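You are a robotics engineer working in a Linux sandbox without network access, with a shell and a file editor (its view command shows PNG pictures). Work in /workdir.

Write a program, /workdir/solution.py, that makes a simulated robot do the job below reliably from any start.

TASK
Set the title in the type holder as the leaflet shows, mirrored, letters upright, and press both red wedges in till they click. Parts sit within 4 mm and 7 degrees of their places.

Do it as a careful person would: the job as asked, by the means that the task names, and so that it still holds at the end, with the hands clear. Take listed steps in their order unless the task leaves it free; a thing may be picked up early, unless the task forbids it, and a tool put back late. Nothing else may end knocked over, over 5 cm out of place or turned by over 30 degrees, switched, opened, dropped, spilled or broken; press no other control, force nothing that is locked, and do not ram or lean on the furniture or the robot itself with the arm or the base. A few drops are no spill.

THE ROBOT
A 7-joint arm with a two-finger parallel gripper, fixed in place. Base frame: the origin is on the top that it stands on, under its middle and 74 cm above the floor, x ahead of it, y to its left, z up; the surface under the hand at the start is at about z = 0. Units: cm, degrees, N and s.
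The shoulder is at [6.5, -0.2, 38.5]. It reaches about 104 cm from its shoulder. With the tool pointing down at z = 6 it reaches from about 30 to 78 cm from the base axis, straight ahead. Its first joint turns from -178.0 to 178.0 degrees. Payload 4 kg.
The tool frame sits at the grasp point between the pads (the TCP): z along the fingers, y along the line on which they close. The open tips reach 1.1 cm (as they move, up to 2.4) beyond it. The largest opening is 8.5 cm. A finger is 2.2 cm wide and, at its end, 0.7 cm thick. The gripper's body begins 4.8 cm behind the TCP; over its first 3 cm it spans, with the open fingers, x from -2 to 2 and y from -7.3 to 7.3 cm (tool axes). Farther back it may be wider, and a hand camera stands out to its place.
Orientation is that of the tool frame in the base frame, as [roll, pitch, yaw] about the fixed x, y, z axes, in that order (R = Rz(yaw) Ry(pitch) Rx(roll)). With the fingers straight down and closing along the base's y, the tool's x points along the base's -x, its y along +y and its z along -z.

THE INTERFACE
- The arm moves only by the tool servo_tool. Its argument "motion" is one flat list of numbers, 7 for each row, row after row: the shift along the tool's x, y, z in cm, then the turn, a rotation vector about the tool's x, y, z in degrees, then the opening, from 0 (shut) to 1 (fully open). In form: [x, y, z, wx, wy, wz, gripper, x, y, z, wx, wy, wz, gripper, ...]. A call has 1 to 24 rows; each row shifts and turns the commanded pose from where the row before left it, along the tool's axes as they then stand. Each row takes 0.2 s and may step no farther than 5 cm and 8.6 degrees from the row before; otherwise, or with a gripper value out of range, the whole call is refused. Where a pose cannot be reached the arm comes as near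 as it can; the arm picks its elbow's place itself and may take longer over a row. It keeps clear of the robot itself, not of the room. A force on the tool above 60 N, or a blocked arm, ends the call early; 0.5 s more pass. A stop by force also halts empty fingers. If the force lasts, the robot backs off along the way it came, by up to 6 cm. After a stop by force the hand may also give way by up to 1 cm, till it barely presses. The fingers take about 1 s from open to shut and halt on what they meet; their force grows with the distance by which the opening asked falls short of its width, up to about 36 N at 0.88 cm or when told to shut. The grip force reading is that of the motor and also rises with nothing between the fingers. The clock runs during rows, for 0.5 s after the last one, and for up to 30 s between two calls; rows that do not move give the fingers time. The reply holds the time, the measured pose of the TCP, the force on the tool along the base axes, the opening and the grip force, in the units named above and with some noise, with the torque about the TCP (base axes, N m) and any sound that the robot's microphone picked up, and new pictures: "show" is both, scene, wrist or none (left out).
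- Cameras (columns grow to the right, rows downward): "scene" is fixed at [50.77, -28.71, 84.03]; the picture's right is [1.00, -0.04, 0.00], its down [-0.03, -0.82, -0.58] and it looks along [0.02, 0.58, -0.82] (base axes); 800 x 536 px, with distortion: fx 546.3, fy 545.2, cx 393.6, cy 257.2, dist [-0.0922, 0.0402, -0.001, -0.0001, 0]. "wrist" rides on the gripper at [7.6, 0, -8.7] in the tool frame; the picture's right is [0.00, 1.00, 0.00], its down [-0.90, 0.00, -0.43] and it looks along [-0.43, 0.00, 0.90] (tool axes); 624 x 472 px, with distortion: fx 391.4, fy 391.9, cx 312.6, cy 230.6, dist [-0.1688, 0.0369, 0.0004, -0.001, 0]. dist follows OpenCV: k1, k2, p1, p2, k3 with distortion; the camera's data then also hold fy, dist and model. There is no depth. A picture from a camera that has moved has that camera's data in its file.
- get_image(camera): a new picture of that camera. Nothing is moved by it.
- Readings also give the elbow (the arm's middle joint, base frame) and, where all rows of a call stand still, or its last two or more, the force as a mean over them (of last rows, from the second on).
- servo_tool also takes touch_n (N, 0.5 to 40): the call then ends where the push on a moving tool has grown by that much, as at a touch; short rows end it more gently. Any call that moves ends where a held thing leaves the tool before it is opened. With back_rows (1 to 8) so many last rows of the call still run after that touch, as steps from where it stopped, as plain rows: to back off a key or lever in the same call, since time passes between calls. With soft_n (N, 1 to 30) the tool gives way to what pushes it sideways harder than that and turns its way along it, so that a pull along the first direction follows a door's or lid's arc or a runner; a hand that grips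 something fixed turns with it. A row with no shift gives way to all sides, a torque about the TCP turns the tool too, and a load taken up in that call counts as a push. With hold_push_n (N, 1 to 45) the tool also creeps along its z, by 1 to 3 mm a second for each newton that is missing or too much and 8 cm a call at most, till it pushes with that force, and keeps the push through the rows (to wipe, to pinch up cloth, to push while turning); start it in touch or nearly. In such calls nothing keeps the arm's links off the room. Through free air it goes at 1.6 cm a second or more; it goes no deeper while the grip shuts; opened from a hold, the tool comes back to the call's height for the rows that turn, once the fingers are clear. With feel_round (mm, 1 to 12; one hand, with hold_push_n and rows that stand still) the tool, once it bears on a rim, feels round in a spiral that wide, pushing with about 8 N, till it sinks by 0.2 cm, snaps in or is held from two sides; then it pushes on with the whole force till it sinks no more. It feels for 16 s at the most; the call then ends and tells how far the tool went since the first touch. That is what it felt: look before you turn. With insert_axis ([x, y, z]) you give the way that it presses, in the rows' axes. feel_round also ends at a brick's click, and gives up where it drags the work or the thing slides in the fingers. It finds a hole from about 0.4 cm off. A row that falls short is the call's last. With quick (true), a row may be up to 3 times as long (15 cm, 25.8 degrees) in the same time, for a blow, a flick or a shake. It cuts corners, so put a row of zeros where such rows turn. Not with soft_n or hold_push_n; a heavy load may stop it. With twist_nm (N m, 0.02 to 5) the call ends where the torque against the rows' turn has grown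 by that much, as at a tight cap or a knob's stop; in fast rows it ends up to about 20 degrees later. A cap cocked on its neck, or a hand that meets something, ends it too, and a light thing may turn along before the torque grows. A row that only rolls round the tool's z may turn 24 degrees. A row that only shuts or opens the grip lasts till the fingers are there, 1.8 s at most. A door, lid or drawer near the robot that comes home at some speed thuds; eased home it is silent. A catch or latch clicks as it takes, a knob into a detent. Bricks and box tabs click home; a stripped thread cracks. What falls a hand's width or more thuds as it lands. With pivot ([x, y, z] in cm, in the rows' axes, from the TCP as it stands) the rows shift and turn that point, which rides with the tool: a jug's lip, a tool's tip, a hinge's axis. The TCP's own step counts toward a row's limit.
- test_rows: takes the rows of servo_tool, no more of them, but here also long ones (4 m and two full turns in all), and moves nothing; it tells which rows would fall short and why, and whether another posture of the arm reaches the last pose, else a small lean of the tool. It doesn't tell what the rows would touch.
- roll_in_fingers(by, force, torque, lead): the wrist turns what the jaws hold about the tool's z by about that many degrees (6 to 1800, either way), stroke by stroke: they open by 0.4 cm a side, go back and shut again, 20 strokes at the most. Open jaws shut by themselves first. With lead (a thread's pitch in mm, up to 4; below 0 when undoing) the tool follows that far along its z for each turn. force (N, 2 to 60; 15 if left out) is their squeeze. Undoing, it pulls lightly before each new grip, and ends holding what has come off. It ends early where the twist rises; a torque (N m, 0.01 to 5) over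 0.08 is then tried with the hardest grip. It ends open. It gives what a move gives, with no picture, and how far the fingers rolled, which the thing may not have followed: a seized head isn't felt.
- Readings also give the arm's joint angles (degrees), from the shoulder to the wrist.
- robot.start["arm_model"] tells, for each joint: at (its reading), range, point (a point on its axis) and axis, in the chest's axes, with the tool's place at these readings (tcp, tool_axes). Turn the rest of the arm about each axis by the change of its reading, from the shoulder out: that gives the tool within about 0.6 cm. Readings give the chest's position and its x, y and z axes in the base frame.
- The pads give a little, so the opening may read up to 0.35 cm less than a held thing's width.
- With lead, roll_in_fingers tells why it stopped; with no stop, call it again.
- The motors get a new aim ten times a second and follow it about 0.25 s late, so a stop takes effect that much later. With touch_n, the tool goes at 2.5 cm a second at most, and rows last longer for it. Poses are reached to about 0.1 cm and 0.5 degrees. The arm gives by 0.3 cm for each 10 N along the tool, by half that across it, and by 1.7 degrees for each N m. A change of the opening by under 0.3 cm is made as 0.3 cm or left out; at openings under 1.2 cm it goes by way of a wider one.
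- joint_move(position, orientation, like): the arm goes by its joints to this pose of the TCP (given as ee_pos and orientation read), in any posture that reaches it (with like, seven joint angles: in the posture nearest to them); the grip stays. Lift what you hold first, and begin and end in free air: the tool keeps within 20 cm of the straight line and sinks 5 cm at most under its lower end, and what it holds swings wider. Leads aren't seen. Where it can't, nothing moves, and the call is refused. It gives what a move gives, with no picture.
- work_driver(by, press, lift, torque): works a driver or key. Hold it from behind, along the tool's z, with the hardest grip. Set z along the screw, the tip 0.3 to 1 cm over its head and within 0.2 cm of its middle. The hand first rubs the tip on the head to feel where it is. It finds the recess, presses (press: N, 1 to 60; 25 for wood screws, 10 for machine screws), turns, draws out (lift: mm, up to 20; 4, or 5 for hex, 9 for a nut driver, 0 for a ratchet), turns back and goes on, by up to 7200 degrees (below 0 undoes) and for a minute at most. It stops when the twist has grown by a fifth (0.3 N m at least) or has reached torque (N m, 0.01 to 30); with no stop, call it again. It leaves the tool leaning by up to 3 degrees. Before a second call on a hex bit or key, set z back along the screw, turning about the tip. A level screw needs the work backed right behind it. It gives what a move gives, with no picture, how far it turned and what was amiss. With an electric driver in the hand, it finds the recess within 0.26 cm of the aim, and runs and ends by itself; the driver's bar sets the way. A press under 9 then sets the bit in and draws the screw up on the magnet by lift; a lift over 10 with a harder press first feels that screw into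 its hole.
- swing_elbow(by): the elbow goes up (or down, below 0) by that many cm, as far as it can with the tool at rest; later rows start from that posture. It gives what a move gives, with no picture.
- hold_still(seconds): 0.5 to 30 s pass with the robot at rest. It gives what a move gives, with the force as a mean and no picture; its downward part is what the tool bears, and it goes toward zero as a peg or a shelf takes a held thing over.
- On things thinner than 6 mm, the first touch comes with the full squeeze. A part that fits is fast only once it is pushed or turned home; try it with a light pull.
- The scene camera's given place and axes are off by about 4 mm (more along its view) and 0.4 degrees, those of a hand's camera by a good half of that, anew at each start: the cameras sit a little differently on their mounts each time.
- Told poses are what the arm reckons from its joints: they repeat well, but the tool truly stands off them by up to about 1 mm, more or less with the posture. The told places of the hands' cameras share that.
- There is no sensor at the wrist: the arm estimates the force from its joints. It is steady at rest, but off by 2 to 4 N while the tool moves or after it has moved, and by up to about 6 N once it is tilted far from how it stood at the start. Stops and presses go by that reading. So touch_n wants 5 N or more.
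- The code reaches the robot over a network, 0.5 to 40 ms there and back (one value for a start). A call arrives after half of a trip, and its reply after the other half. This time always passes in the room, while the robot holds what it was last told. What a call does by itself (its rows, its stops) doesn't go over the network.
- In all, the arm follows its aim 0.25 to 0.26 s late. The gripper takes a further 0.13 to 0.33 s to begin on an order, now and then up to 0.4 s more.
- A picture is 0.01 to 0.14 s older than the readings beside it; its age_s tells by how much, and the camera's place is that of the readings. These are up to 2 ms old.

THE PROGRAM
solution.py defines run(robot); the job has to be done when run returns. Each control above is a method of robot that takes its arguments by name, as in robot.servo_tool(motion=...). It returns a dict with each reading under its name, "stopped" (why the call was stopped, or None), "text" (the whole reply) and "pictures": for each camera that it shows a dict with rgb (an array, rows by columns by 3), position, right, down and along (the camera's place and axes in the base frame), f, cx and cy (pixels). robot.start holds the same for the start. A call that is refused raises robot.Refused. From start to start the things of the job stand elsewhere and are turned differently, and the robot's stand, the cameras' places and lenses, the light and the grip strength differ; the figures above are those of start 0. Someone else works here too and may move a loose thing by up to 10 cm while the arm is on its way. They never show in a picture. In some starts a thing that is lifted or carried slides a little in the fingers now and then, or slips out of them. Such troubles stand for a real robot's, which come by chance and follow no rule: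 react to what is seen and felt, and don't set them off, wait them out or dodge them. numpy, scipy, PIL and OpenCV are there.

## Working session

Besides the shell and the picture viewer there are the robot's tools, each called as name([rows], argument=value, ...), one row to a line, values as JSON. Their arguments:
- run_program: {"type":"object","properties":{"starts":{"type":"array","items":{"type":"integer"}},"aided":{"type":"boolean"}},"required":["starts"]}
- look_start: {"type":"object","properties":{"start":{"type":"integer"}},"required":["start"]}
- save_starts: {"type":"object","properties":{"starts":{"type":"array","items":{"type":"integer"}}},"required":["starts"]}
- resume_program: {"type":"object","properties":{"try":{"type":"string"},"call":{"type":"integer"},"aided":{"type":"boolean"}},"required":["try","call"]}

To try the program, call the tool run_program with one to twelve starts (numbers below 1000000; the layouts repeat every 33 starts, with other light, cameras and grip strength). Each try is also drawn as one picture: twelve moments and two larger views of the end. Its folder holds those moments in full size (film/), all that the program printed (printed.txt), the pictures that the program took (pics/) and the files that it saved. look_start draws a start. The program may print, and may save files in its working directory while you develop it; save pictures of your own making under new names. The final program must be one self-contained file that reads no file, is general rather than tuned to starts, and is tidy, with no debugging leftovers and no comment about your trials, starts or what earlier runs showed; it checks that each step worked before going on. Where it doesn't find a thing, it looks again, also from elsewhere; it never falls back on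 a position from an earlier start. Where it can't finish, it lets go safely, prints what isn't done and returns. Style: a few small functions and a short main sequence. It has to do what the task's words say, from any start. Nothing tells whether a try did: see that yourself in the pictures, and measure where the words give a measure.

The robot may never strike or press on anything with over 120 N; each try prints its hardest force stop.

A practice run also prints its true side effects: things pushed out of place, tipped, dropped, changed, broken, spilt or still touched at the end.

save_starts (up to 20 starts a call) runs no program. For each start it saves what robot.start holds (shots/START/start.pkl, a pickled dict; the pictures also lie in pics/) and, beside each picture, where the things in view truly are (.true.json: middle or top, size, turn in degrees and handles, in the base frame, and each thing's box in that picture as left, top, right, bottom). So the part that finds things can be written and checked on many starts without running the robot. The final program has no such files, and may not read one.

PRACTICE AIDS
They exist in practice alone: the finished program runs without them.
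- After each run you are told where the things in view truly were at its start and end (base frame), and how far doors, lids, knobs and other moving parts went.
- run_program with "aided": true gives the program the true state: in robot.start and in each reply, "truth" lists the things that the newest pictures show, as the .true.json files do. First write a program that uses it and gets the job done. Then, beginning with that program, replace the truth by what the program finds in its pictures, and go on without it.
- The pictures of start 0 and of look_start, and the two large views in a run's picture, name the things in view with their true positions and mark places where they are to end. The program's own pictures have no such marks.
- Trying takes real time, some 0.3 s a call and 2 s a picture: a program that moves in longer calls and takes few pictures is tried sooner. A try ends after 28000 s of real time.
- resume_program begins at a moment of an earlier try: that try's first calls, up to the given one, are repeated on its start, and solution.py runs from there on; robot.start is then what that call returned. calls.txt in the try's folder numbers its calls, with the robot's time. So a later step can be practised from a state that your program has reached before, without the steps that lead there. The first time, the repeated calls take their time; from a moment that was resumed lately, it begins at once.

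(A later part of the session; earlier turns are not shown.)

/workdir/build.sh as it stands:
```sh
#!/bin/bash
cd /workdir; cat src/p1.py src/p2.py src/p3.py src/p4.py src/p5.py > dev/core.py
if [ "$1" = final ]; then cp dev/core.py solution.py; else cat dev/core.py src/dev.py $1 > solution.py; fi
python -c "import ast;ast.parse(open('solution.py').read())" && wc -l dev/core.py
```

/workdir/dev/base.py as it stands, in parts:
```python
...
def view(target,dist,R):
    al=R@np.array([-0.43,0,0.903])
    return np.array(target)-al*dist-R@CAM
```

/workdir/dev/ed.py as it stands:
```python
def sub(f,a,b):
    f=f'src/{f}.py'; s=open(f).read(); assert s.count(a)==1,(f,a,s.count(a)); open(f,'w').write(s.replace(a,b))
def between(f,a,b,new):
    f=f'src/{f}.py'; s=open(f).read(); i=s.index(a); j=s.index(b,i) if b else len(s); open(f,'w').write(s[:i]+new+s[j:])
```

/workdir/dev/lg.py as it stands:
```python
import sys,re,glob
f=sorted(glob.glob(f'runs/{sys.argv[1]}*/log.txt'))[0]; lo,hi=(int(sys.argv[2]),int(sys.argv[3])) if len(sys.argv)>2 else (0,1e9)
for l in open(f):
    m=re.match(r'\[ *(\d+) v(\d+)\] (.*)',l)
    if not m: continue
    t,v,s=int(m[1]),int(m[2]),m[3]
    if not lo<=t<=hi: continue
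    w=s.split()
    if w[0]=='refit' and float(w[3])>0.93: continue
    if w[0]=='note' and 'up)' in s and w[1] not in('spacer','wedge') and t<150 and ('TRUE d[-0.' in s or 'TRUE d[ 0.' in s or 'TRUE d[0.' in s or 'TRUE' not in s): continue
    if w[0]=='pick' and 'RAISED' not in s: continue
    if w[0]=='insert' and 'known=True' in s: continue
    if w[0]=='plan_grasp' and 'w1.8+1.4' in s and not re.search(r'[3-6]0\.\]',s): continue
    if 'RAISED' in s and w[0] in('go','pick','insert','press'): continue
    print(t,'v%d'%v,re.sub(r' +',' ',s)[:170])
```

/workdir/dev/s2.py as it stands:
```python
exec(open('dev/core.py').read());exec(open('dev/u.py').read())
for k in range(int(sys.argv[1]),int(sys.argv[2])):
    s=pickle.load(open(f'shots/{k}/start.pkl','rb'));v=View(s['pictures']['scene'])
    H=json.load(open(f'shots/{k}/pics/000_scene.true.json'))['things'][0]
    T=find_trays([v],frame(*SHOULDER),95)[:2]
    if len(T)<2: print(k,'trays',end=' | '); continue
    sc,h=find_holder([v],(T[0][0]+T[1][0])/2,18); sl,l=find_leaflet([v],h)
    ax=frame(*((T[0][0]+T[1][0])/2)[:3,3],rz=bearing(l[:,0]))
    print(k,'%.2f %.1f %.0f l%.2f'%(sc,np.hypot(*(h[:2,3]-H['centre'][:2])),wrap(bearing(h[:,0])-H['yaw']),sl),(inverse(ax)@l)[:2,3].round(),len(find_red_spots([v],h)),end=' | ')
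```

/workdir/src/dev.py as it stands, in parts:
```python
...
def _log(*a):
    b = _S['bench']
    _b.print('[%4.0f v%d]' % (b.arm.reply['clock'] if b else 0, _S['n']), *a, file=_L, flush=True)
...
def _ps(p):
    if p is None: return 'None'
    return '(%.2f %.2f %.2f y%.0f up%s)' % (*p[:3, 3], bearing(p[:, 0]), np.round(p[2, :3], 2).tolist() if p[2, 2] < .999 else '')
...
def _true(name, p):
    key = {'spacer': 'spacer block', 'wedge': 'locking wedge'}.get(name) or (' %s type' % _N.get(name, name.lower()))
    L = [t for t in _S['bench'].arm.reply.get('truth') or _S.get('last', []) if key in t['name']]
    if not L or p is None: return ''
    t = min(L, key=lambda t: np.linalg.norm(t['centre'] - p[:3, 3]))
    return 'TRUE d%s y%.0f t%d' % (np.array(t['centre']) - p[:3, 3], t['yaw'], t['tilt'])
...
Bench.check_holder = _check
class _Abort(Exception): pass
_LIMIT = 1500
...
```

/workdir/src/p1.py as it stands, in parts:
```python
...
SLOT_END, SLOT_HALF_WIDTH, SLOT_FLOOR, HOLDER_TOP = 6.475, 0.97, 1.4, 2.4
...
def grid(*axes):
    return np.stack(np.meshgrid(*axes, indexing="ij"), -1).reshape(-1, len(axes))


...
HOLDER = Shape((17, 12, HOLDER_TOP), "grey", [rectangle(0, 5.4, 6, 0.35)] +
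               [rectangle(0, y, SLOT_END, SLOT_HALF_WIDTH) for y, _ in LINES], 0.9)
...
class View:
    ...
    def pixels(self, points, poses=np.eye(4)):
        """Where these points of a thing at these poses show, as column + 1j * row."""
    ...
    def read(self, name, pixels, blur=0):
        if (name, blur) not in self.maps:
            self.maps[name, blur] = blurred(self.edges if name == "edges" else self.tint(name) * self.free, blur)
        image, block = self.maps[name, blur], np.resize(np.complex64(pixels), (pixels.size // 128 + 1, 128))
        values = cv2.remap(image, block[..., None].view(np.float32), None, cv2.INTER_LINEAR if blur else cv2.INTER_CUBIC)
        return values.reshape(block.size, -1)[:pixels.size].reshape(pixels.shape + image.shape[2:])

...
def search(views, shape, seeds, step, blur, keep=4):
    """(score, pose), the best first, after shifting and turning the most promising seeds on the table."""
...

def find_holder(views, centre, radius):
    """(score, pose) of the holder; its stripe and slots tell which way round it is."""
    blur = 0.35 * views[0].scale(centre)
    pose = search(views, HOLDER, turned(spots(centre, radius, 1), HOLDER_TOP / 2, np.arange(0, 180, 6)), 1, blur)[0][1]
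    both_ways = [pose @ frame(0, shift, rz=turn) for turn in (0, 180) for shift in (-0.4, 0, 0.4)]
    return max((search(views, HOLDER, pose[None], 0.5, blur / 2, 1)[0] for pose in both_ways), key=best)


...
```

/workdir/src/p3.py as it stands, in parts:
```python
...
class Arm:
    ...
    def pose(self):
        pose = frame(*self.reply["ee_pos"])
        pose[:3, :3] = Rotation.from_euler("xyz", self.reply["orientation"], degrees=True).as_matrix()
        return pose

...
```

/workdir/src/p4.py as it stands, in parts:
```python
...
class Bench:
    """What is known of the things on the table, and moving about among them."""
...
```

```bash
cd /workdir && python - <<'E'
exec(open('dev/ed.py').read())
sub('p1','''def find_holder(views''','''def striped(views, pose):
    """How much more colour a holder at this pose shows along its stripe than along the opposite edge."""
    points = grid((-5.4, 5.4), np.arange(-5, 6), [HOLDER_TOP / 2])
    plain, stripe = np.mean([view.read("grey", view.pixels(points, pose)).reshape(2, -1) for view in views], (0, 2))
    return plain - stripe


def find_holder(views''')
sub('p1','''    return max((search(views, HOLDER, pose[None], 0.5, blur / 2, 1)[0] for pose in both_ways), key=best)
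''','''    fits = [search(views, HOLDER, pose[None], 0.5, blur / 2, 1)[0] for pose in both_ways]
    return max(fits, key=lambda fit: fit[0] + 0.3 * striped(views, fit[1]))
''')
s=open('src/dev.py').read()
s=s.replace("class _Abort","""_mf = Bench.misfit
_fb = Bench.find_box
def _find_box(b, views, piece, centre, radius):
    import sys
    def tr(fr, ev, arg):
        if ev == 'return' and fr.f_code is _fb.__code__: _S['fb'] = (fr.f_locals.get('score'), fr.f_locals.get('pose'))
    sys.setprofile(tr)
    try: _fb(b, views, piece, centre, radius)
    finally: sys.setprofile(None)
    if not piece.known: _log('nobox', piece.name, '%.2f' % _S['fb'][0], _ps(_S['fb'][1]), _true(piece.name, _S['fb'][1]))
Bench.find_box = _find_box
class _Abort""",1)
open('src/dev.py','w').write(s)
E
./build.sh; python dev/s2.py 108 109; python dev/s2.py 117 119
```

```text
1183 dev/core.py
108 0.87 3.3 179 l1.19 [ 6. 21.] 2 | 117 0.86 3.9 -180 l1.14 [ 1. 23.] 2 | 118 1.06 2.4 -179 l1.03 [-5. 23.] 2 | 
```

run_program(starts=[28,31,104,106,108,109,111,113,117,118,53,57], aided=true)

```text
start 28: the program ran to its end; ended at 703 s after 435 calls; force stops 0; side effects: none; picture: runs/018_start28/film.png
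truly, at the start (base frame, cm): type holder middle [26.7, 46.3, 1.2], turned 15.0 degrees; letter m type middle [34.0, 63.3, 1.9], turned -91.0 degrees; letter i type middle [27.8, 63.5, 1.9], turned -88.0 degrees; letter n type middle [21.8, 69.0, 1.9], turned -91.0 degrees; letter u type middle [28.0, 68.7, 1.9], turned -90.0 degrees; letter t type middle [34.4, 73.7, 1.9], turned -88.0 degrees; letter e type middle [22.0, 74.2, 1.9], turned -97.0 degrees; letter s type middle [34.2, 68.5, 1.9], turned -97.0 degrees; spacer block middle [32.3, 25.5, 1.8], turned -90.0 degrees; figure two type middle [32.0, 20.3, 1.9], turned -88.0 degrees; figure zero type middle [20.1, 31.2, 1.9], turned -90.0 degrees; figure two type middle [26.1, 25.8, 1.9], turned -91.0 degrees; figure six type middle [32.5, 30.7, 1.9], turned -99.0 degrees; spacer block middle [25.8, 20.6, 1.8], turned -99.0 degrees; locking wedge middle [19.9, 26.1, 2.2], turned -93.0 degrees; locking wedge middle [19.7, 20.9, 2.2], turned -93.0 degrees
truly, at the end (base frame, cm): type holder middle [26.7, 46.3, 1.2], turned 15.0 degrees; letter m type middle [31.2, 50.2, 2.8], turned 15.0 degrees; letter i type middle [29.6, 49.8, 2.8], turned 15.0 degrees; letter n type middle [28.2, 49.5, 2.8], turned 15.0 degrees; letter u type middle [26.5, 49.0, 2.8], turned 16.0 degrees; letter t type middle [24.9, 48.5, 2.8], turned 15.0 degrees; letter e type middle [23.4, 48.1, 2.8], turned 15.0 degrees; letter s type middle [22.0, 47.8, 2.8], turned 15.0 degrees; spacer block middle [32.1, 45.4, 2.7], turned 15.0 degrees; figure two type middle [27.5, 44.1, 2.8], turned 14.0 degrees; figure zero type middle [28.8, 44.5, 2.8], turned 14.0 degrees; figure two type middle [30.1, 44.8, 2.8], turned 15.0 degrees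; figure six type middle [26.2, 43.7, 2.8], turned 14.0 degrees; spacer block middle [24.0, 43.1, 2.7], turned -165.0 degrees; locking wedge middle [20.5, 47.4, 3.1], turned 15.0 degrees; locking wedge middle [21.8, 42.6, 3.1], turned 16.0 degrees

start 31: the program ran to its end; ended at 850 s after 506 calls; force stops 0; side effects: none; picture: runs/018_start31/film.png
truly, at the start (base frame, cm): type holder middle [33.4, 8.6, 1.2], turned -118.0 degrees; letter m type middle [40.0, 24.0, 1.9], turned -97.0 degrees; letter i type middle [33.9, 24.9, 1.9], turned -94.0 degrees; letter n type middle [28.6, 31.0, 1.9], turned -97.0 degrees; letter u type middle [34.7, 30.1, 1.9], turned -96.0 degrees; letter t type middle [41.6, 34.2, 1.9], turned -94.0 degrees; letter e type middle [29.4, 36.2, 1.9], turned -103.0 degrees; letter s type middle [40.8, 29.1, 1.9], turned -103.0 degrees; spacer block middle [34.0, -13.4, 1.8], turned -96.0 degrees; figure two type middle [33.2, -18.5, 1.9], turned -94.0 degrees; figure zero type middle [22.6, -6.3, 1.9], turned -96.0 degrees; figure two type middle [27.9, -12.4, 1.9], turned -97.0 degrees; figure six type middle [34.9, -8.2, 1.9], turned -105.0 degrees; spacer block middle [27.1, -17.5, 1.8], turned -105.0 degrees; locking wedge middle [21.8, -11.4, 2.2], turned -99.0 degrees; locking wedge middle [21.7, -24.3, 0.7], turned -19.0 degrees
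truly, at the end (base frame, cm): type holder middle [33.4, 8.6, 1.2], turned -118.0 degrees; letter m type middle [33.3, 2.6, 2.8], turned -118.0 degrees; letter i type middle [34.1, 4.0, 2.8], turned -118.0 degrees; letter n type middle [34.7, 5.3, 2.8], turned -118.0 degrees; letter u type middle [35.6, 6.9, 2.8], turned -118.0 degrees; letter t type middle [36.3, 8.4, 2.8], turned -118.0 degrees; letter e type middle [37.0, 9.8, 2.8], turned -118.0 degrees; letter s type middle [37.7, 11.1, 2.8], turned -118.0 degrees; spacer block middle [29.1, 5.2, 2.7], turned -118.0 degrees; figure two type middle [31.3, 9.4, 2.8], turned -118.0 degrees; figure zero type middle [30.6, 8.2, 2.8], turned -118.0 degrees; figure two type middle [30.0, 7.1, 2.8], turned -118.0 degrees; figure six type middle [31.9, 10.7, 2.8], turned -118.0 degrees; spacer block middle [32.9, 12.7, 2.7], turned 62.0 degrees; locking wedge middle [38.4, 12.4, 3.1], turned 62.0 degrees; locking wedge middle [34.0, 14.7, 3.1], turned -117.0 degrees

start 104: the program ran to its end; ended at 786 s after 483 calls; force stops 0; side effects: none; picture: runs/018_start104/film.png
truly, at the start (base frame, cm): type holder middle [48.2, 20.4, 1.2], turned -172.0 degrees; letter m type middle [29.0, 14.2, 1.9], turned 59.0 degrees; letter i type middle [34.2, 10.8, 1.9], turned 62.0 degrees; letter n type middle [36.6, 3.1, 1.9], turned 59.0 degrees; letter u type middle [31.4, 6.4, 1.9], turned 60.0 degrees; letter t type middle [23.4, 5.4, 1.9], turned 62.0 degrees; letter e type middle [33.8, -1.3, 1.9], turned 53.0 degrees; letter s type middle [26.2, 9.8, 1.9], turned 53.0 degrees; spacer block middle [49.5, 45.9, 1.8], turned 60.0 degrees; figure two type middle [52.4, 50.3, 1.9], turned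 62.0 degrees; figure zero type middle [57.1, 34.8, 1.9], turned 60.0 degrees; figure two type middle [54.8, 42.5, 1.9], turned 59.0 degrees; figure six type middle [46.7, 41.5, 1.9], turned 51.0 degrees; spacer block middle [57.6, 46.9, 1.8], turned 51.0 degrees; locking wedge middle [60.0, 39.2, 2.2], turned 57.0 degrees; locking wedge middle [69.8, 51.3, 0.7], turned 6.0 degrees
truly, at the end (base frame, cm): type holder middle [48.2, 20.4, 1.2], turned -172.0 degrees; letter m type middle [43.3, 17.0, 2.8], turned -172.0 degrees; letter i type middle [44.8, 17.2, 2.8], turned -172.0 degrees; letter n type middle [46.3, 17.3, 2.8], turned -172.0 degrees; letter u type middle [48.0, 17.6, 2.8], turned -172.0 degrees; letter t type middle [49.7, 17.9, 2.8], turned -173.0 degrees; letter e type middle [51.2, 18.1, 2.8], turned -173.0 degrees; letter s type middle [52.8, 18.3, 2.8], turned -172.0 degrees; spacer block middle [42.9, 21.9, 2.7], turned 8.0 degrees; figure two type middle [47.6, 22.6, 2.8], turned -172.0 degrees; figure zero type middle [46.3, 22.4, 2.8], turned -172.0 degrees; figure two type middle [44.9, 22.3, 2.8], turned -172.0 degrees; figure six type middle [49.0, 22.9, 2.8], turned -172.0 degrees; spacer block middle [51.2, 23.1, 2.7], turned 8.0 degrees; locking wedge middle [54.2, 18.5, 3.1], turned 8.0 degrees; locking wedge middle [53.5, 23.5, 3.1], turned -172.0 degrees

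start 106: the program ran to its end; ended at 926 s after 569 calls; force stops 0; side effects: none; picture: runs/018_start106/film.png
truly, at the start (base frame, cm): type holder middle [47.6, -17.1, 1.2], turned 136.0 degrees; letter m type middle [31.7, -9.9, 1.9], turned 3.0 degrees; letter i type middle [31.8, -16.1, 1.9], turned 6.0 degrees; letter n type middle [26.8, -22.4, 1.9], turned 3.0 degrees; letter u type middle [26.6, -16.2, 1.9], turned 4.0 degrees; letter t type middle [21.3, -10.1, 1.9], turned 6.0 degrees; letter e type middle [21.6, -22.5, 1.9], turned -3.0 degrees; letter s type middle [26.5, -10.0, 1.9], turned -3.0 degrees; spacer block middle [69.5, -9.2, 1.8], turned 4.0 degrees; figure two type middle [74.7, -9.1, 1.9], turned 6.0 degrees; figure zero type middle [64.5, -21.7, 1.9], turned 4.0 degrees; figure two type middle [69.6, -15.4, 1.9], turned 3.0 degrees; figure six type middle [64.3, -9.3, 1.9], turned -5.0 degrees; spacer block middle [74.8, -15.3, 1.8], turned -5.0 degrees; locking wedge middle [84.1, -27.0, 0.7], turned -110.0 degrees; locking wedge middle [82.9, -20.6, 0.7], turned 115.0 degrees
truly, at the end (base frame, cm): type holder middle [47.6, -17.1, 1.2], turned 136.0 degrees; letter m type middle [41.9, -15.3, 2.8], turned 136.0 degrees; letter i type middle [43.0, -16.4, 2.8], turned 136.0 degrees; letter n type middle [44.0, -17.4, 2.8], turned 136.0 degrees; letter u type middle [45.3, -18.6, 2.8], turned 136.0 degrees; letter t type middle [46.5, -19.8, 2.8], turned 136.0 degrees; letter e type middle [47.6, -20.9, 2.8], turned 134.0 degrees; letter s type middle [48.7, -21.9, 2.8], turned 136.0 degrees; spacer block middle [45.5, -12.0, 2.7], turned -44.0 degrees; figure two type middle [49.0, -15.2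, 2.8], turned 136.0 degrees; figure zero type middle [48.0, -14.3, 2.8], turned 136.0 degrees; figure two type middle [47.1, -13.4, 2.8], turned 136.0 degrees; figure six type middle [50.0, -16.2, 2.8], turned 136.0 degrees; spacer block middle [51.7, -17.8, 2.7], turned -44.0 degrees; locking wedge middle [53.3, -19.4, 3.1], turned -44.0 degrees; locking wedge middle [49.8, -23.0, 3.1], turned -43.0 degrees

start 108: the program ran to its end; ended at 817 s after 512 calls; force stops 0; side effects: none; picture: runs/018_start108/film.png
truly, at the start (base frame, cm): type holder middle [47.2, 5.6, 1.2], turned -68.0 degrees; letter m type middle [32.6, 2.9, 1.9], turned 34.0 degrees; letter i type middle [35.9, -2.3, 1.9], turned 37.0 degrees; letter n type middle [34.8, -10.4, 1.9], turned 34.0 degrees; letter u type middle [31.5, -5.1, 1.9], turned 35.0 degrees; letter t type middle [23.8, -2.7, 1.9], turned 37.0 degrees; letter e type middle [30.4, -13.1, 1.9], turned 28.0 degrees; letter s type middle [28.2, 0.1, 1.9], turned 28.0 degrees; spacer block middle [64.5, 23.1, 1.8], turned 35.0 degrees; figure two type middle [68.9, 25.9, 1.9], turned 37.0 degrees; figure zero type middle [66.7, 9.9, 1.9], turned 35.0 degrees; figure two type middle [67.8, 17.9, 1.9], turned 34.0 degrees; figure six type middle [60.1, 20.3, 1.9], turned 26.0 degrees; spacer block middle [72.2, 20.7, 1.8], turned 26.0 degrees; locking wedge middle [71.1, 12.6, 2.2], turned 32.0 degrees; locking wedge middle [83.9, 18.2, 0.7], turned 105.0 degrees
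truly, at the end (base frame, cm): type holder middle [47.2, 5.6, 1.2], turned -68.0 degrees; letter m type middle [51.7, 1.7, 2.8], turned -68.0 degrees; letter i type middle [51.2, 3.2, 2.8], turned -68.0 degrees; letter n type middle [50.6, 4.5, 2.8], turned -68.0 degrees; letter u type middle [49.9, 6.2, 2.8], turned -68.0 degrees; letter t type middle [49.3, 7.7, 2.8], turned -67.0 degrees; letter e type middle [48.7, 9.1, 2.8], turned -67.0 degrees; letter s type middle [48.2, 10.5, 2.8], turned -68.0 degrees; spacer block middle [47.0, 0.2, 2.7], turned -68.0 degrees; figure two type middle [45.2, 4.5, 2.8], turned -68.0 degrees; figure zero type middle [45.7, 3.3, 2.8], turned -68.0 degrees; figure two type middle [46.2, 2.1, 2.8], turned -68.0 degrees; figure six type middle [44.7, 5.8, 2.8], turned -68.0 degrees; spacer block middle [43.8, 7.9, 2.7], turned -68.0 degrees; locking wedge middle [47.6, 11.9, 3.1], turned -68.0 degrees; locking wedge middle [43.0, 10.1, 3.1], turned 111.0 degrees

start 109: the program ran to its end; ended at 713 s after 462 calls; force stops 0; side effects: none; picture: runs/018_start109/film.png
truly, at the start (base frame, cm): type holder middle [47.9, 2.3, 1.2], turned 38.0 degrees; letter m type middle [31.1, 1.2, 1.9], turned 36.0 degrees; letter i type middle [34.6, -4.0, 1.9], turned 39.0 degrees; letter n type middle [33.7, -12.0, 1.9], turned 36.0 degrees; letter u type middle [30.3, -6.9, 1.9], turned 37.0 degrees; letter t type middle [22.5, -4.6, 1.9], turned 39.0 degrees; letter e type middle [29.4, -14.9, 1.9], turned 30.0 degrees; letter s type middle [26.8, -1.7, 1.9], turned 30.0 degrees; spacer block middle [62.6, 22.2, 1.8], turned 37.0 degrees; figure two type middle [66.9, 25.1, 1.9], turned 39.0 degrees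; figure zero type middle [65.1, 9.0, 1.9], turned 37.0 degrees; figure two type middle [66.0, 17.0, 1.9], turned 36.0 degrees; figure six type middle [58.3, 19.3, 1.9], turned 28.0 degrees; spacer block middle [70.4, 19.9, 1.8], turned 28.0 degrees; locking wedge middle [69.5, 11.8, 2.2], turned 34.0 degrees; locking wedge middle [82.1, 21.6, 0.7], turned 132.0 degrees
truly, at the end (base frame, cm): type holder middle [47.9, 2.3, 1.2], turned 38.0 degrees; letter m type middle [50.4, 7.7, 2.8], turned 38.0 degrees; letter i type middle [49.2, 6.7, 2.8], turned 38.0 degrees; letter n type middle [48.0, 5.8, 2.8], turned 38.0 degrees; letter u type middle [46.6, 4.7, 2.8], turned 38.0 degrees; letter t type middle [45.3, 3.7, 2.8], turned 38.0 degrees; letter e type middle [44.1, 2.8, 2.8], turned 38.0 degrees; letter s type middle [42.9, 1.8, 2.8], turned 39.0 degrees; spacer block middle [53.2, 3.6, 2.7], turned 38.0 degrees; figure two type middle [49.5, 0.6, 2.8], turned 38.0 degrees; figure zero type middle [50.6, 1.4, 2.8], turned 38.0 degrees; figure two type middle [51.6, 2.3, 2.8], turned 38.0 degrees; figure six type middle [48.4, -0.2, 2.8], turned 38.0 degrees; spacer block middle [46.6, -1.7, 2.7], turned 39.0 degrees; locking wedge middle [41.7, 0.9, 3.1], turned 38.0 degrees; locking wedge middle [44.8, -3.1, 3.1], turned -141.0 degrees

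start 111: the program ran to its end; ended at 783 s after 493 calls; force stops 0; side effects: none; picture: runs/018_start111/film.png
truly, at the start (base frame, cm): type holder middle [34.7, 42.2, 1.2], turned 161.0 degrees; letter m type middle [22.3, 24.8, 1.9], turned 85.0 degrees; letter i type middle [28.4, 24.0, 1.9], turned 88.0 degrees; letter n type middle [33.9, 18.0, 1.9], turned 85.0 degrees; letter u type middle [27.8, 18.8, 1.9], turned 86.0 degrees; letter t type middle [20.9, 14.5, 1.9], turned 88.0 degrees; letter e type middle [33.2, 12.9, 1.9], turned 79.0 degrees; letter s type middle [21.6, 19.6, 1.9], turned 79.0 degrees; spacer block middle [27.1, 62.3, 1.8], turned 86.0 degrees; figure two type middle [27.8, 67.4, 1.9], turned 88.0 degrees; figure zero type middle [38.8, 55.5, 1.9], turned 86.0 degrees; figure two type middle [33.3, 61.5, 1.9], turned 85.0 degrees; figure six type middle [26.5, 57.1, 1.9], turned 77.0 degrees; spacer block middle [34.0, 66.6, 1.8], turned 77.0 degrees; locking wedge middle [39.4, 60.7, 2.2], turned 83.0 degrees; locking wedge middle [39.9, 74.8, 0.7], turned 159.0 degrees
truly, at the end (base frame, cm): type holder middle [34.7, 42.2, 1.2], turned 161.0 degrees; letter m type middle [28.7, 41.5, 2.8], turned 161.0 degrees; letter i type middle [30.2, 41.0, 2.8], turned 161.0 degrees; letter n type middle [31.6, 40.4, 2.8], turned 161.0 degrees; letter u type middle [33.3, 39.8, 2.8], turned 161.0 degrees; letter t type middle [34.8, 39.3, 2.8], turned 161.0 degrees; letter e type middle [36.3, 38.8, 2.8], turned 161.0 degrees; letter s type middle [37.7, 38.3, 2.8], turned 160.0 degrees; spacer block middle [30.7, 46.0, 2.7], turned 161.0 degrees; figure two type middle [35.2, 44.5, 2.8], turned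 161.0 degrees; figure zero type middle [33.9, 45.0, 2.8], turned 161.0 degrees; figure two type middle [32.7, 45.4, 2.8], turned 161.0 degrees; figure six type middle [36.5, 44.0, 2.8], turned 161.0 degrees; spacer block middle [38.6, 43.3, 2.7], turned 161.0 degrees; locking wedge middle [39.1, 37.8, 3.1], turned 160.0 degrees; locking wedge middle [40.8, 42.5, 3.1], turned -19.0 degrees

start 113: the program ran to its end; ended at 911 s after 600 calls; force stops 0; side effects: none; picture: runs/018_start113/film.png
truly, at the start (base frame, cm): type holder middle [55.2, 0.4, 1.2], turned 154.0 degrees; letter m type middle [34.7, 0.5, 1.9], turned 36.0 degrees; letter i type middle [38.2, -4.7, 1.9], turned 39.0 degrees; letter n type middle [37.3, -12.7, 1.9], turned 36.0 degrees; letter u type middle [33.8, -7.5, 1.9], turned 37.0 degrees; letter t type middle [26.1, -5.3, 1.9], turned 39.0 degrees; letter e type middle [32.9, -15.6, 1.9], turned 30.0 degrees; letter s type middle [30.4, -2.4, 1.9], turned 30.0 degrees; spacer block middle [66.2, 21.4, 1.8], turned 37.0 degrees; figure two type middle [70.5, 24.3, 1.9], turned 39.0 degrees; figure zero type middle [68.7, 8.2, 1.9], turned 37.0 degrees; figure two type middle [69.6, 16.3, 1.9], turned 36.0 degrees; figure six type middle [61.9, 18.6, 1.9], turned 28.0 degrees; spacer block middle [74.0, 19.2, 1.8], turned 28.0 degrees; locking wedge middle [84.5, 14.4, 0.7], turned 77.0 degrees; locking wedge middle [87.8, 19.4, 0.7], turned -46.0 degrees
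truly, at the end (base frame, cm): type holder middle [55.2, 0.4, 1.2], turned 154.0 degrees; letter m type middle [49.2, 0.3, 2.8], turned 154.0 degrees; letter i type middle [50.6, -0.4, 2.8], turned 154.0 degrees; letter n type middle [51.9, -1.0, 2.8], turned 154.0 degrees; letter u type middle [53.5, -1.8, 2.8], turned 154.0 degrees; letter t type middle [55.0, -2.5, 2.8], turned 154.0 degrees; letter e type middle [56.4, -3.2, 2.8], turned 154.0 degrees; letter s type middle [57.8, -3.9, 2.8], turned 153.0 degrees; spacer block middle [51.8, 4.6, 2.7], turned 154.0 degrees; figure two type middle [56.1, 2.5, 2.8], turned 154.0 degrees; figure zero type middle [54.9, 3.2, 2.8], turned 154.0 degrees; figure two type middle [53.6, 3.7, 2.8], turned 154.0 degrees; figure six type middle [57.4, 1.9, 2.8], turned 154.0 degrees; spacer block middle [59.3, 0.9, 2.7], turned -26.0 degrees; locking wedge middle [59.1, -4.5, 3.1], turned 154.0 degrees; locking wedge middle [95.6, 18.2, 0.7], turned -47.0 degrees
olution.py", line 1255, in _watch
    if arm.reply['clock'] > _LIMIT or _S.get('f', 0) > 14: raise _Abort()
                                                           ^^^^^^^^^^^^^^
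<run_path>._Abort

start 117: the program ran to its end; ended at 884 s after 524 calls; force stops 0; side effects: none; picture: runs/018_start117/film.png
truly, at the start (base frame, cm): type holder middle [38.5, 31.3, 1.2], turned -105.0 degrees; letter m type middle [27.8, 19.5, 1.9], turned 61.0 degrees; letter i type middle [33.1, 16.3, 1.9], turned 64.0 degrees; letter n type middle [35.8, 8.7, 1.9], turned 61.0 degrees; letter u type middle [30.5, 11.9, 1.9], turned 62.0 degrees; letter t type middle [22.5, 10.5, 1.9], turned 64.0 degrees; letter e type middle [33.2, 4.2, 1.9], turned 55.0 degrees; letter s type middle [25.2, 15.0, 1.9], turned 55.0 degrees; spacer block middle [47.0, 52.1, 1.8], turned 62.0 degrees; figure two type middle [49.6, 56.5, 1.9], turned 64.0 degrees; figure zero type middle [55.0, 41.3, 1.9], turned 62.0 degrees; figure two type middle [52.3, 48.9, 1.9], turned 61.0 degrees; figure six type middle [44.3, 47.6, 1.9], turned 53.0 degrees; spacer block middle [55.0, 53.4, 1.8], turned 53.0 degrees; locking wedge middle [68.5, 57.7, 0.7], turned -56.0 degrees; locking wedge middle [66.1, 53.2, 0.7], turned -12.0 degrees
truly, at the end (base frame, cm): type holder middle [38.5, 31.3, 1.2], turned -105.0 degrees; letter m type middle [39.8, 25.4, 2.8], turned -105.0 degrees; letter i type middle [40.2, 27.0, 2.8], turned -105.0 degrees; letter n type middle [40.6, 28.3, 2.8], turned -105.0 degrees; letter u type middle [41.0, 30.1, 2.8], turned -105.0 degrees; letter t type middle [41.4, 31.7, 2.8], turned -105.0 degrees; letter e type middle [41.8, 33.2, 2.8], turned -103.0 degrees; letter s type middle [42.2, 34.6, 2.8], turned -104.0 degrees; spacer block middle [35.0, 27.1, 2.7], turned 75.0 degrees; figure two type middle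 [36.2, 31.7, 2.8], turned -105.0 degrees; figure zero type middle [35.9, 30.4, 2.8], turned -105.0 degrees; figure two type middle [35.6, 29.1, 2.8], turned -105.0 degrees; figure six type middle [36.6, 33.0, 2.8], turned -105.0 degrees; spacer block middle [37.2, 35.1, 2.7], turned -105.0 degrees; locking wedge middle [37.8, 37.4, 3.1], turned 76.0 degrees; locking wedge middle [42.6, 36.1, 3.1], turned -105.0 degrees

start 118: the program ran to its end; ended at 854 s after 549 calls; force stops 0; side effects: none; picture: runs/018_start118/film.png
truly, at the start (base frame, cm): type holder middle [51.6, 22.2, 1.2], turned -23.0 degrees; letter m type middle [30.1, 17.6, 1.9], turned 47.0 degrees; letter i type middle [34.5, 13.3, 1.9], turned 50.0 degrees; letter n type middle [35.2, 5.2, 1.9], turned 47.0 degrees; letter u type middle [30.8, 9.6, 1.9], turned 48.0 degrees; letter t type middle [22.8, 10.3, 1.9], turned 50.0 degrees; letter e type middle [31.5, 1.5, 1.9], turned 41.0 degrees; letter s type middle [26.4, 14.0, 1.9], turned 41.0 degrees; spacer block middle [56.8, 44.4, 1.8], turned 48.0 degrees; figure two type middle [60.5, 48.1, 1.9], turned 50.0 degrees; figure zero type middle [61.9, 32.0, 1.9], turned 48.0 degrees; figure two type middle [61.2, 40.0, 1.9], turned 47.0 degrees; figure six type middle [53.2, 40.7, 1.9], turned 39.0 degrees; spacer block middle [64.9, 43.7, 1.8], turned 39.0 degrees; locking wedge middle [79.7, 42.0, 0.7], turned 97.0 degrees; locking wedge middle [73.7, 44.1, 0.7], turned 134.0 degrees
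truly, at the end (base frame, cm): type holder middle [51.6, 22.2, 1.2], turned -23.0 degrees; letter m type middle [57.6, 22.6, 2.8], turned -23.0 degrees; letter i type middle [56.1, 23.2, 2.8], turned -23.0 degrees; letter n type middle [54.8, 23.8, 2.8], turned -23.0 degrees; letter u type middle [53.2, 24.5, 2.8], turned -23.0 degrees; letter t type middle [51.6, 25.1, 2.8], turned -25.0 degrees; letter e type middle [50.2, 25.7, 2.8], turned -23.0 degrees; letter s type middle [48.8, 26.3, 2.8], turned -23.0 degrees; spacer block middle [55.3, 18.1, 2.7], turned -23.0 degrees; figure two type middle [51.0, 19.9, 2.8], turned -23.0 degrees; figure zero type middle [52.2, 19.4, 2.8], turned -23.0 degrees; figure two type middle [53.4, 18.9, 2.8], turned -23.0 degrees; figure six type middle [49.7, 20.5, 2.8], turned -23.0 degrees; spacer block middle [47.6, 21.3, 2.7], turned -23.0 degrees; locking wedge middle [45.5, 22.3, 3.1], turned -23.0 degrees; locking wedge middle [47.4, 26.9, 3.1], turned 158.0 degrees

start 53: the program ran to its end; ended at 832 s after 533 calls; force stops 0; side effects: none; picture: runs/018_start53/film.png
truly, at the start (base frame, cm): type holder middle [50.2, -4.1, 1.2], turned -44.0 degrees; letter m type middle [29.6, -5.3, 1.9], turned 34.0 degrees; letter i type middle [32.9, -10.5, 1.9], turned 37.0 degrees; letter n type middle [31.8, -18.6, 1.9], turned 34.0 degrees; letter u type middle [28.5, -13.3, 1.9], turned 35.0 degrees; letter t type middle [20.8, -10.8, 1.9], turned 37.0 degrees; letter e type middle [27.4, -21.3, 1.9], turned 28.0 degrees; letter s type middle [25.2, -8.1, 1.9], turned 28.0 degrees; spacer block middle [61.6, 14.8, 1.8], turned 35.0 degrees; figure two type middle [66.0, 17.6, 1.9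], turned 37.0 degrees; figure zero type middle [63.8, 1.6, 1.9], turned 35.0 degrees; figure two type middle [64.9, 9.6, 1.9], turned 34.0 degrees; figure six type middle [57.2, 12.1, 1.9], turned 26.0 degrees; spacer block middle [69.3, 12.4, 1.8], turned 26.0 degrees; locking wedge middle [79.1, 3.5, 0.7], turned 172.0 degrees; locking wedge middle [83.7, 11.6, 0.7], turned 115.0 degrees
truly, at the end (base frame, cm): type holder middle [50.2, -4.1, 1.2], turned -44.0 degrees; letter m type middle [56.0, -5.8, 2.8], turned -44.0 degrees; letter i type middle [54.8, -4.7, 2.8], turned -44.0 degrees; letter n type middle [53.8, -3.8, 2.8], turned -43.0 degrees; letter u type middle [52.5, -2.5, 2.8], turned -43.0 degrees; letter t type middle [51.3, -1.4, 2.8], turned -43.0 degrees; letter e type middle [50.2, -0.3, 2.8], turned -43.0 degrees; letter s type middle [49.1, 0.8, 2.8], turned -44.0 degrees; spacer block middle [52.2, -9.2, 2.7], turned -44.0 degrees; figure two type middle [48.9, -5.9, 2.8], turned -44.0 degrees; figure zero type middle [49.8, -6.8, 2.8], turned -44.0 degrees; figure two type middle [50.7, -7.8, 2.8], turned -44.0 degrees; figure six type middle [47.8, -5.0, 2.8], turned -44.0 degrees; spacer block middle [46.3, -3.4, 2.7], turned -44.0 degrees; locking wedge middle [48.0, 1.8, 3.1], turned 136.0 degrees; locking wedge middle [44.5, -1.8, 3.1], turned -43.0 degrees

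start 57: the program ran to its end; ended at 883 s after 541 calls; force stops 0; side effects: none; picture: runs/018_start57/film.png
truly, at the start (base frame, cm): type holder middle [44.5, 23.1, 1.2], turned -124.0 degrees; letter m type middle [29.2, 35.3, 1.9], turned 2.0 degrees; letter i type middle [29.2, 29.1, 1.9], turned 5.0 degrees; letter n type middle [24.0, 22.9, 1.9], turned 2.0 degrees; letter u type middle [24.0, 29.1, 1.9], turned 3.0 degrees; letter t type middle [18.8, 35.3, 1.9], turned 5.0 degrees; letter e type middle [18.8, 22.9, 1.9], turned -4.0 degrees; letter s type middle [24.0, 35.3, 1.9], turned -4.0 degrees; spacer block middle [67.0, 35.3, 1.8], turned 3.0 degrees; figure two type middle [72.2, 35.3, 1.9], turned 5.0 degrees; figure zero type middle [61.8, 22.9, 1.9], turned 3.0 degrees; figure two type middle [67.0, 29.1, 1.9], turned 2.0 degrees; figure six type middle [61.8, 35.3, 1.9], turned -6.0 degrees; spacer block middle [72.2, 29.1, 1.8], turned -6.0 degrees; locking wedge middle [67.0, 22.9, 2.2], turned 0.0 degrees; locking wedge middle [79.9, 18.7, 0.7], turned -27.0 degrees
truly, at the end (base frame, cm): type holder middle [44.5, 23.1, 1.2], turned -124.0 degrees; letter m type middle [43.7, 17.2, 2.8], turned -124.0 degrees; letter i type middle [44.6, 18.5, 2.8], turned -124.0 degrees; letter n type middle [45.4, 19.7, 2.8], turned -124.0 degrees; letter u type middle [46.4, 21.2, 2.8], turned -124.0 degrees; letter t type middle [47.3, 22.6, 2.8], turned -123.0 degrees; letter e type middle [48.2, 23.9, 2.8], turned -124.0 degrees; letter s type middle [49.0, 25.1, 2.8], turned -124.0 degrees; spacer block middle [39.8, 20.3, 2.7], turned -124.0 degrees; figure two type middle [42.4, 24.2, 2.8], turned -124.0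 degrees; figure zero type middle [41.7, 23.1, 2.8], turned -124.0 degrees; figure two type middle [40.9, 22.0, 2.8], turned -124.0 degrees; figure six type middle [43.2, 25.4, 2.8], turned -124.0 degrees; spacer block middle [44.4, 27.2, 2.7], turned -124.0 degrees; locking wedge middle [49.9, 26.4, 3.1], turned 56.0 degrees; locking wedge middle [45.7, 29.2, 3.1], turned -124.0 degrees
```

```bash
cd /workdir; python dev/an.py 018; python dev/lg.py 018_start113 690 790 | cut -c1-160
```

```text
== 018_start104
  424 v43 go touch 0.65 above F[-0.1, -0.9, -0.8] 7s 
  755 v75 go touch 0.67 above F[-0.7, -1.6, -1.0] 10s 
  786 v81 END real 1706s 
== 018_start106
  353 v34 insert S known=True off[-0.21 0.02 -0. ] J[ 24 68 66 130 58 -47 79] 47s 
  483 v47 go touch 1.17 above F[-0.2, 0.9, -1.6] 5s 
  514 v51 go touch 0.71 above F[0.9, 0.4, 0.2] 10s 
  594 v58 PRINT 0: it slipped out of the fingers 
  896 v91 go touch 0.70 above F[-1.7, 1.4, 0.7] 5s 
  926 v97 END real 1919s 
== 018_start108
  232 v25 insert U known=True off[-0.18 -0. -0. ] J[-11 54 -1 94 -31 53 -35] 35s 
  260 v28 insert T known=True off[-0.17 0.03 0. ] J[ -9 53 -1 96 -32 51 -35] 34s 
  327 v38 PRINT E: the fingers did not close on it 
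  428 v52 go touch 1.22 above F[-0.5, -0.1, 0.4] 4s 
  430 v52 go touch 1.20 above F[0.1, 0.7, 0.5]  
  459 v56 go touch 0.67 above F[-0.9, -0.2, 1.2] 6s 
  787 v88 go touch 0.69 above F[-0.9, -0.2, 1.3] 9s 
  817 v94 END real 1767s 
== 018_start109
  346 v39 go touch 0.80 above F[-0.5, 1.3, 1.5] 4s 
  377 v43 go touch 0.63 above F[-0.5, 1.0, 2.6] 7s 
  680 v75 go touch 0.64 above F[-0.3, 0.4, 2.3] 8s 
  713 v81 END real 1598s 
== 018_start111
  128 v14 PRINT M: it slipped out of the fingers 
  402 v47 go touch 0.64 above F[0.8, -0.6, 0.6] 7s 
  470 v54 refit confirm 0 0.04 d[ 0.07 -0.09] -46.7 TRUE d[-5.64 4.69 0. ] y83 t0  
  470 v54 PRINT 0: it is no longer where it was 
  751 v83 go touch 0.63 above F[0.5, -0.4, 2.3] 9s 
  783 v89 END real 1697s 
== 018_start113
  154 v16 PRINT I: the arm fell short of its aim 
  316 v31 insert T known=True off[-0.36 0. 0. ] J[ 42 59 40 132 5 -31 -57] 48s 
  546 v56 go touch 0.74 above F[0.9, 0.0, 0.6] 5s 
  578 v60 go touch 0.64 above F[0.5, -0.5, -0.4] 8s 
  708 v72 insert 2 known=True off[-0.18 0.02 0. ] J[-30 69 -63 93 68 64 101] 36s 
  741 v75 insert 6 known=True off[-0.18 -0.02 -0. ] J[-30 70 -63 90 68 65 104] 41s 
  786 v79 PRINT wedge: the fingers did not close on it 
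  796 v82 PRINT wedge: it cannot be grasped 
  911 v118 END real 1909s 
== 018_start117
  282 v28 insert T known=True off[-0.16 -0.01 -0. ] J[ -8 63 -53 123 -60 -23 -59] 46s 
  640 v62 go touch 0.93 above F[-2.5, 1.3, 0.5] 4s 
  644 v62 go touch 0.98 above F[-1.2, 1.5, 2.5] 4s 
  884 v89 END real 1863s 
== 018_start118
  218 v25 insert U known=True off[-0.18 0.02 0. ] J[ 13 68 -8 58 -12 78 -36] 34s 
  304 v34 insert S known=True off[-0.19 -0.05 0. ] J[ 16 63 -7 69 -14 71 -36] 33s 
  453 v51 go touch 0.62 above F[-0.5, 1.2, 2.2] 7s 
  688 v74 PRINT wedge: stopped in row 7: the arm was blocked (forearm on something outside); the commanded pose is now the measured one 
  791 v83 go touch 0.81 above F[0.3, 1.0, 0.9] 5s 
  794 v83 go touch 0.83 above F[-0.3, -0.2, 0.6] 5s 
  824 v87 go touch 0.64 above F[-0.1, 1.9, 0.6] 6s 
  854 v93 END real 1809s 
== 018_start28
  373 v40 go touch 0.65 above F[0.4, 0.2, 1.2] 7s 
  592 v60 PRINT wedge: the arm fell short of its aim 
  667 v69 go touch 0.62 above F[1.4, 0.7, 1.5] 8s 
  703 v75 END real 1559s 
== 018_start31
  370 v40 go touch 0.66 above F[-1.6, 1.8, 0.4] 7s 
  813 v80 refit confirm spacer 0.74 d[ 0.17 -0.02] 0.4 TRUE d[0.08 0.04 0.05] y-118 t0  
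  822 v80 go touch 0.65 above F[0.9, 0.3, 0.8] 5s 
  850 v86 END real 1849s 
== 018_start53
  168 v19 insert I known=True off[-0.21 -0. 0. ] J[-16 65 -3 65 -12 77 -24] 32s 
  222 v25 insert U known=True off[-0.29 0.02 -0. ] J[-13 62 1 72 -16 73 -22] 34s 
  494 v54 go touch 0.64 above F[1.0, -0.1, 1.6] 7s 
  802 v86 go touch 0.64 above F[0.4, 0.9, 1.3] 5s 
  832 v92 END real 1792s 
== 018_start57
  164 v19 insert I known=True off[-0.24 0.01 0. ] J[ 48 48 34 110 -46 36 -108] 36s 
  244 v26 PRINT T: it slipped out of the fingers 
  256 v29 refit confirm S 0.36 d[-0.03 -0.16] -13.3 TRUE d[ 0.05 0.61 -0. ] y-8 t0  
  285 v30 PRINT T: it slipped out of the fingers 
  423 v43 insert E known=True off[-0.47 -0.02 0. ] J[ -9 57 -30 131 13 -30 41] 39s 
  514 v54 go touch 0.72 above F[0.8, -0.7, 0.6] 5s 
  518 v54 go touch 0.77 above F[-1.0, -1.7, 0.2] 4s 
  550 v58 go touch 0.67 above F[-0.5, -1.1, 1.7] 7s 
  625 v64 insert 2 known=True off[-0.18 0.01 -0. ] J[ 65 53 50 114 -61 45 -101] 47s 
  851 v86 go touch 0.67 above F[0.0, -0.7, 0.7] 5s 
  883 v92 END real 1834s 
770 v78 plan_grasp wedge w3.4+1.4 held[-0.6 0. 2.08] [87. 19. 3. 44. 40.] -> [ 56. -18. 3. -20. 40.] 
786 v79 PRINT wedge: the fingers did not close on it
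```

```bash
cd /workdir && grep -h nobox runs/018*/log.txt | sed 's/.*nobox //' | awk '{print $1,$2}' | sort | awk '{a[$1]=a[$1]" "$2} END{for(k in a)print k,a[k]}'; for n in spacer wedge; do grep -h "note $n" runs/018*/log.txt | sed 's/.*fit //' | awk '{print $1}' | sort | tr '\n' ' ' | cut -c1-200; echo; done; grep -c "can_follow NO" runs/018*/log.txt | tr '\n' ' '; grep -h calibrate runs/018*/log.txt | sed 's/.*calibrate //' | awk '{print $1}' | tr '\n' ' '; grep -h heard runs/018*/log.txt | sed 's/.*heard//' | tr '\n' ' '
```

```text
wedge  -inf -inf -inf -inf -inf 0.20 0.21 0.22 0.22 0.22 0.23 0.23 0.24 0.24 0.25 0.25 0.25 0.25 0.26 0.26 0.26 0.27 0.30 0.30 0.31 0.32 0.33
spacer  0.22 0.22 0.23 0.23 0.23 0.23 0.26 0.26 0.28 0.28
E  0.16 0.16
0.59 0.66 0.68 0.69 0.69 0.69 0.70 0.71 0.72 0.72 0.73 0.73 0.73 0.74 0.74 0.75 0.76 0.78 0.79 0.79 0.80 0.81 0.82 0.84 

1.11 1.22 1.22 1.24 1.24 1.31 1.32 1.32 1.33 1.35 1.35 1.36 1.36 1.36 1.37 1.38 1.38 1.38 1.38 1.39 1.40 1.40 1.40 1.40 1.41 1.41 1.41 1.42 1.42 1.42 1.42 1.42 1.42 1.44 1.44 1.44 1.44 1.44 1.44 1.45 

runs/018_start104/log.txt:12 runs/018_start106/log.txt:6 runs/018_start108/log.txt:0 runs/018_start109/log.txt:0 runs/018_start111/log.txt:0 runs/018_start113/log.txt:12 runs/018_start117/log.txt:0 runs/018_start118/log.txt:0 runs/018_start28/log.txt:0 runs/018_start31/log.txt:0 runs/018_start53/log.txt:0 runs/018_start57/log.txt:6 0.78 0.80 0.81 0.76 0.80 0.80 0.74 0.79 0.75 0.73 0.76 0.80  snap F[-0.4, -0.4, 12.1] 3s  snap F[0.1, -1.7, 16.7] 3s  snap F[7.1, 2.7, 17.7]   snap F[-2.9, -0.8, 17.4]   snap F[0.2, 3.1, 18.2]   snap F[0.4, 0.3, 25.5]   snap F[-2.8, 0.2, 27.7]   snap F[-0.7, -2.1, 27.1] 4s  snap F[0.9, -0.4, 26.1]   snap F[-1.9, -4.3, 20.1] 5s  snap F[-0.3, -0.4, 28.1] 4s  snap F[-4.5, 0.8, 25.0]   snap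 F[-3.4, -0.5, 15.9]   snap F[-5.5, 1.9, 29.8]   snap F[-3.7, 3.7, 26.4] 3s  snap F[-3.1, -0.9, 19.9]   snap F[-0.4, -3.1, 19.7]   snap F[-2.9, 3.5, 24.8]   snap F[0.6, 0.2, 17.3]   snap F[-0.8, 0.5, 18.7]   snap F[-4.0, -1.2, 25.5]   snap F[-0.8, -0.4, 18.6]   snap F[0.5, -0.2, 17.1]  
```

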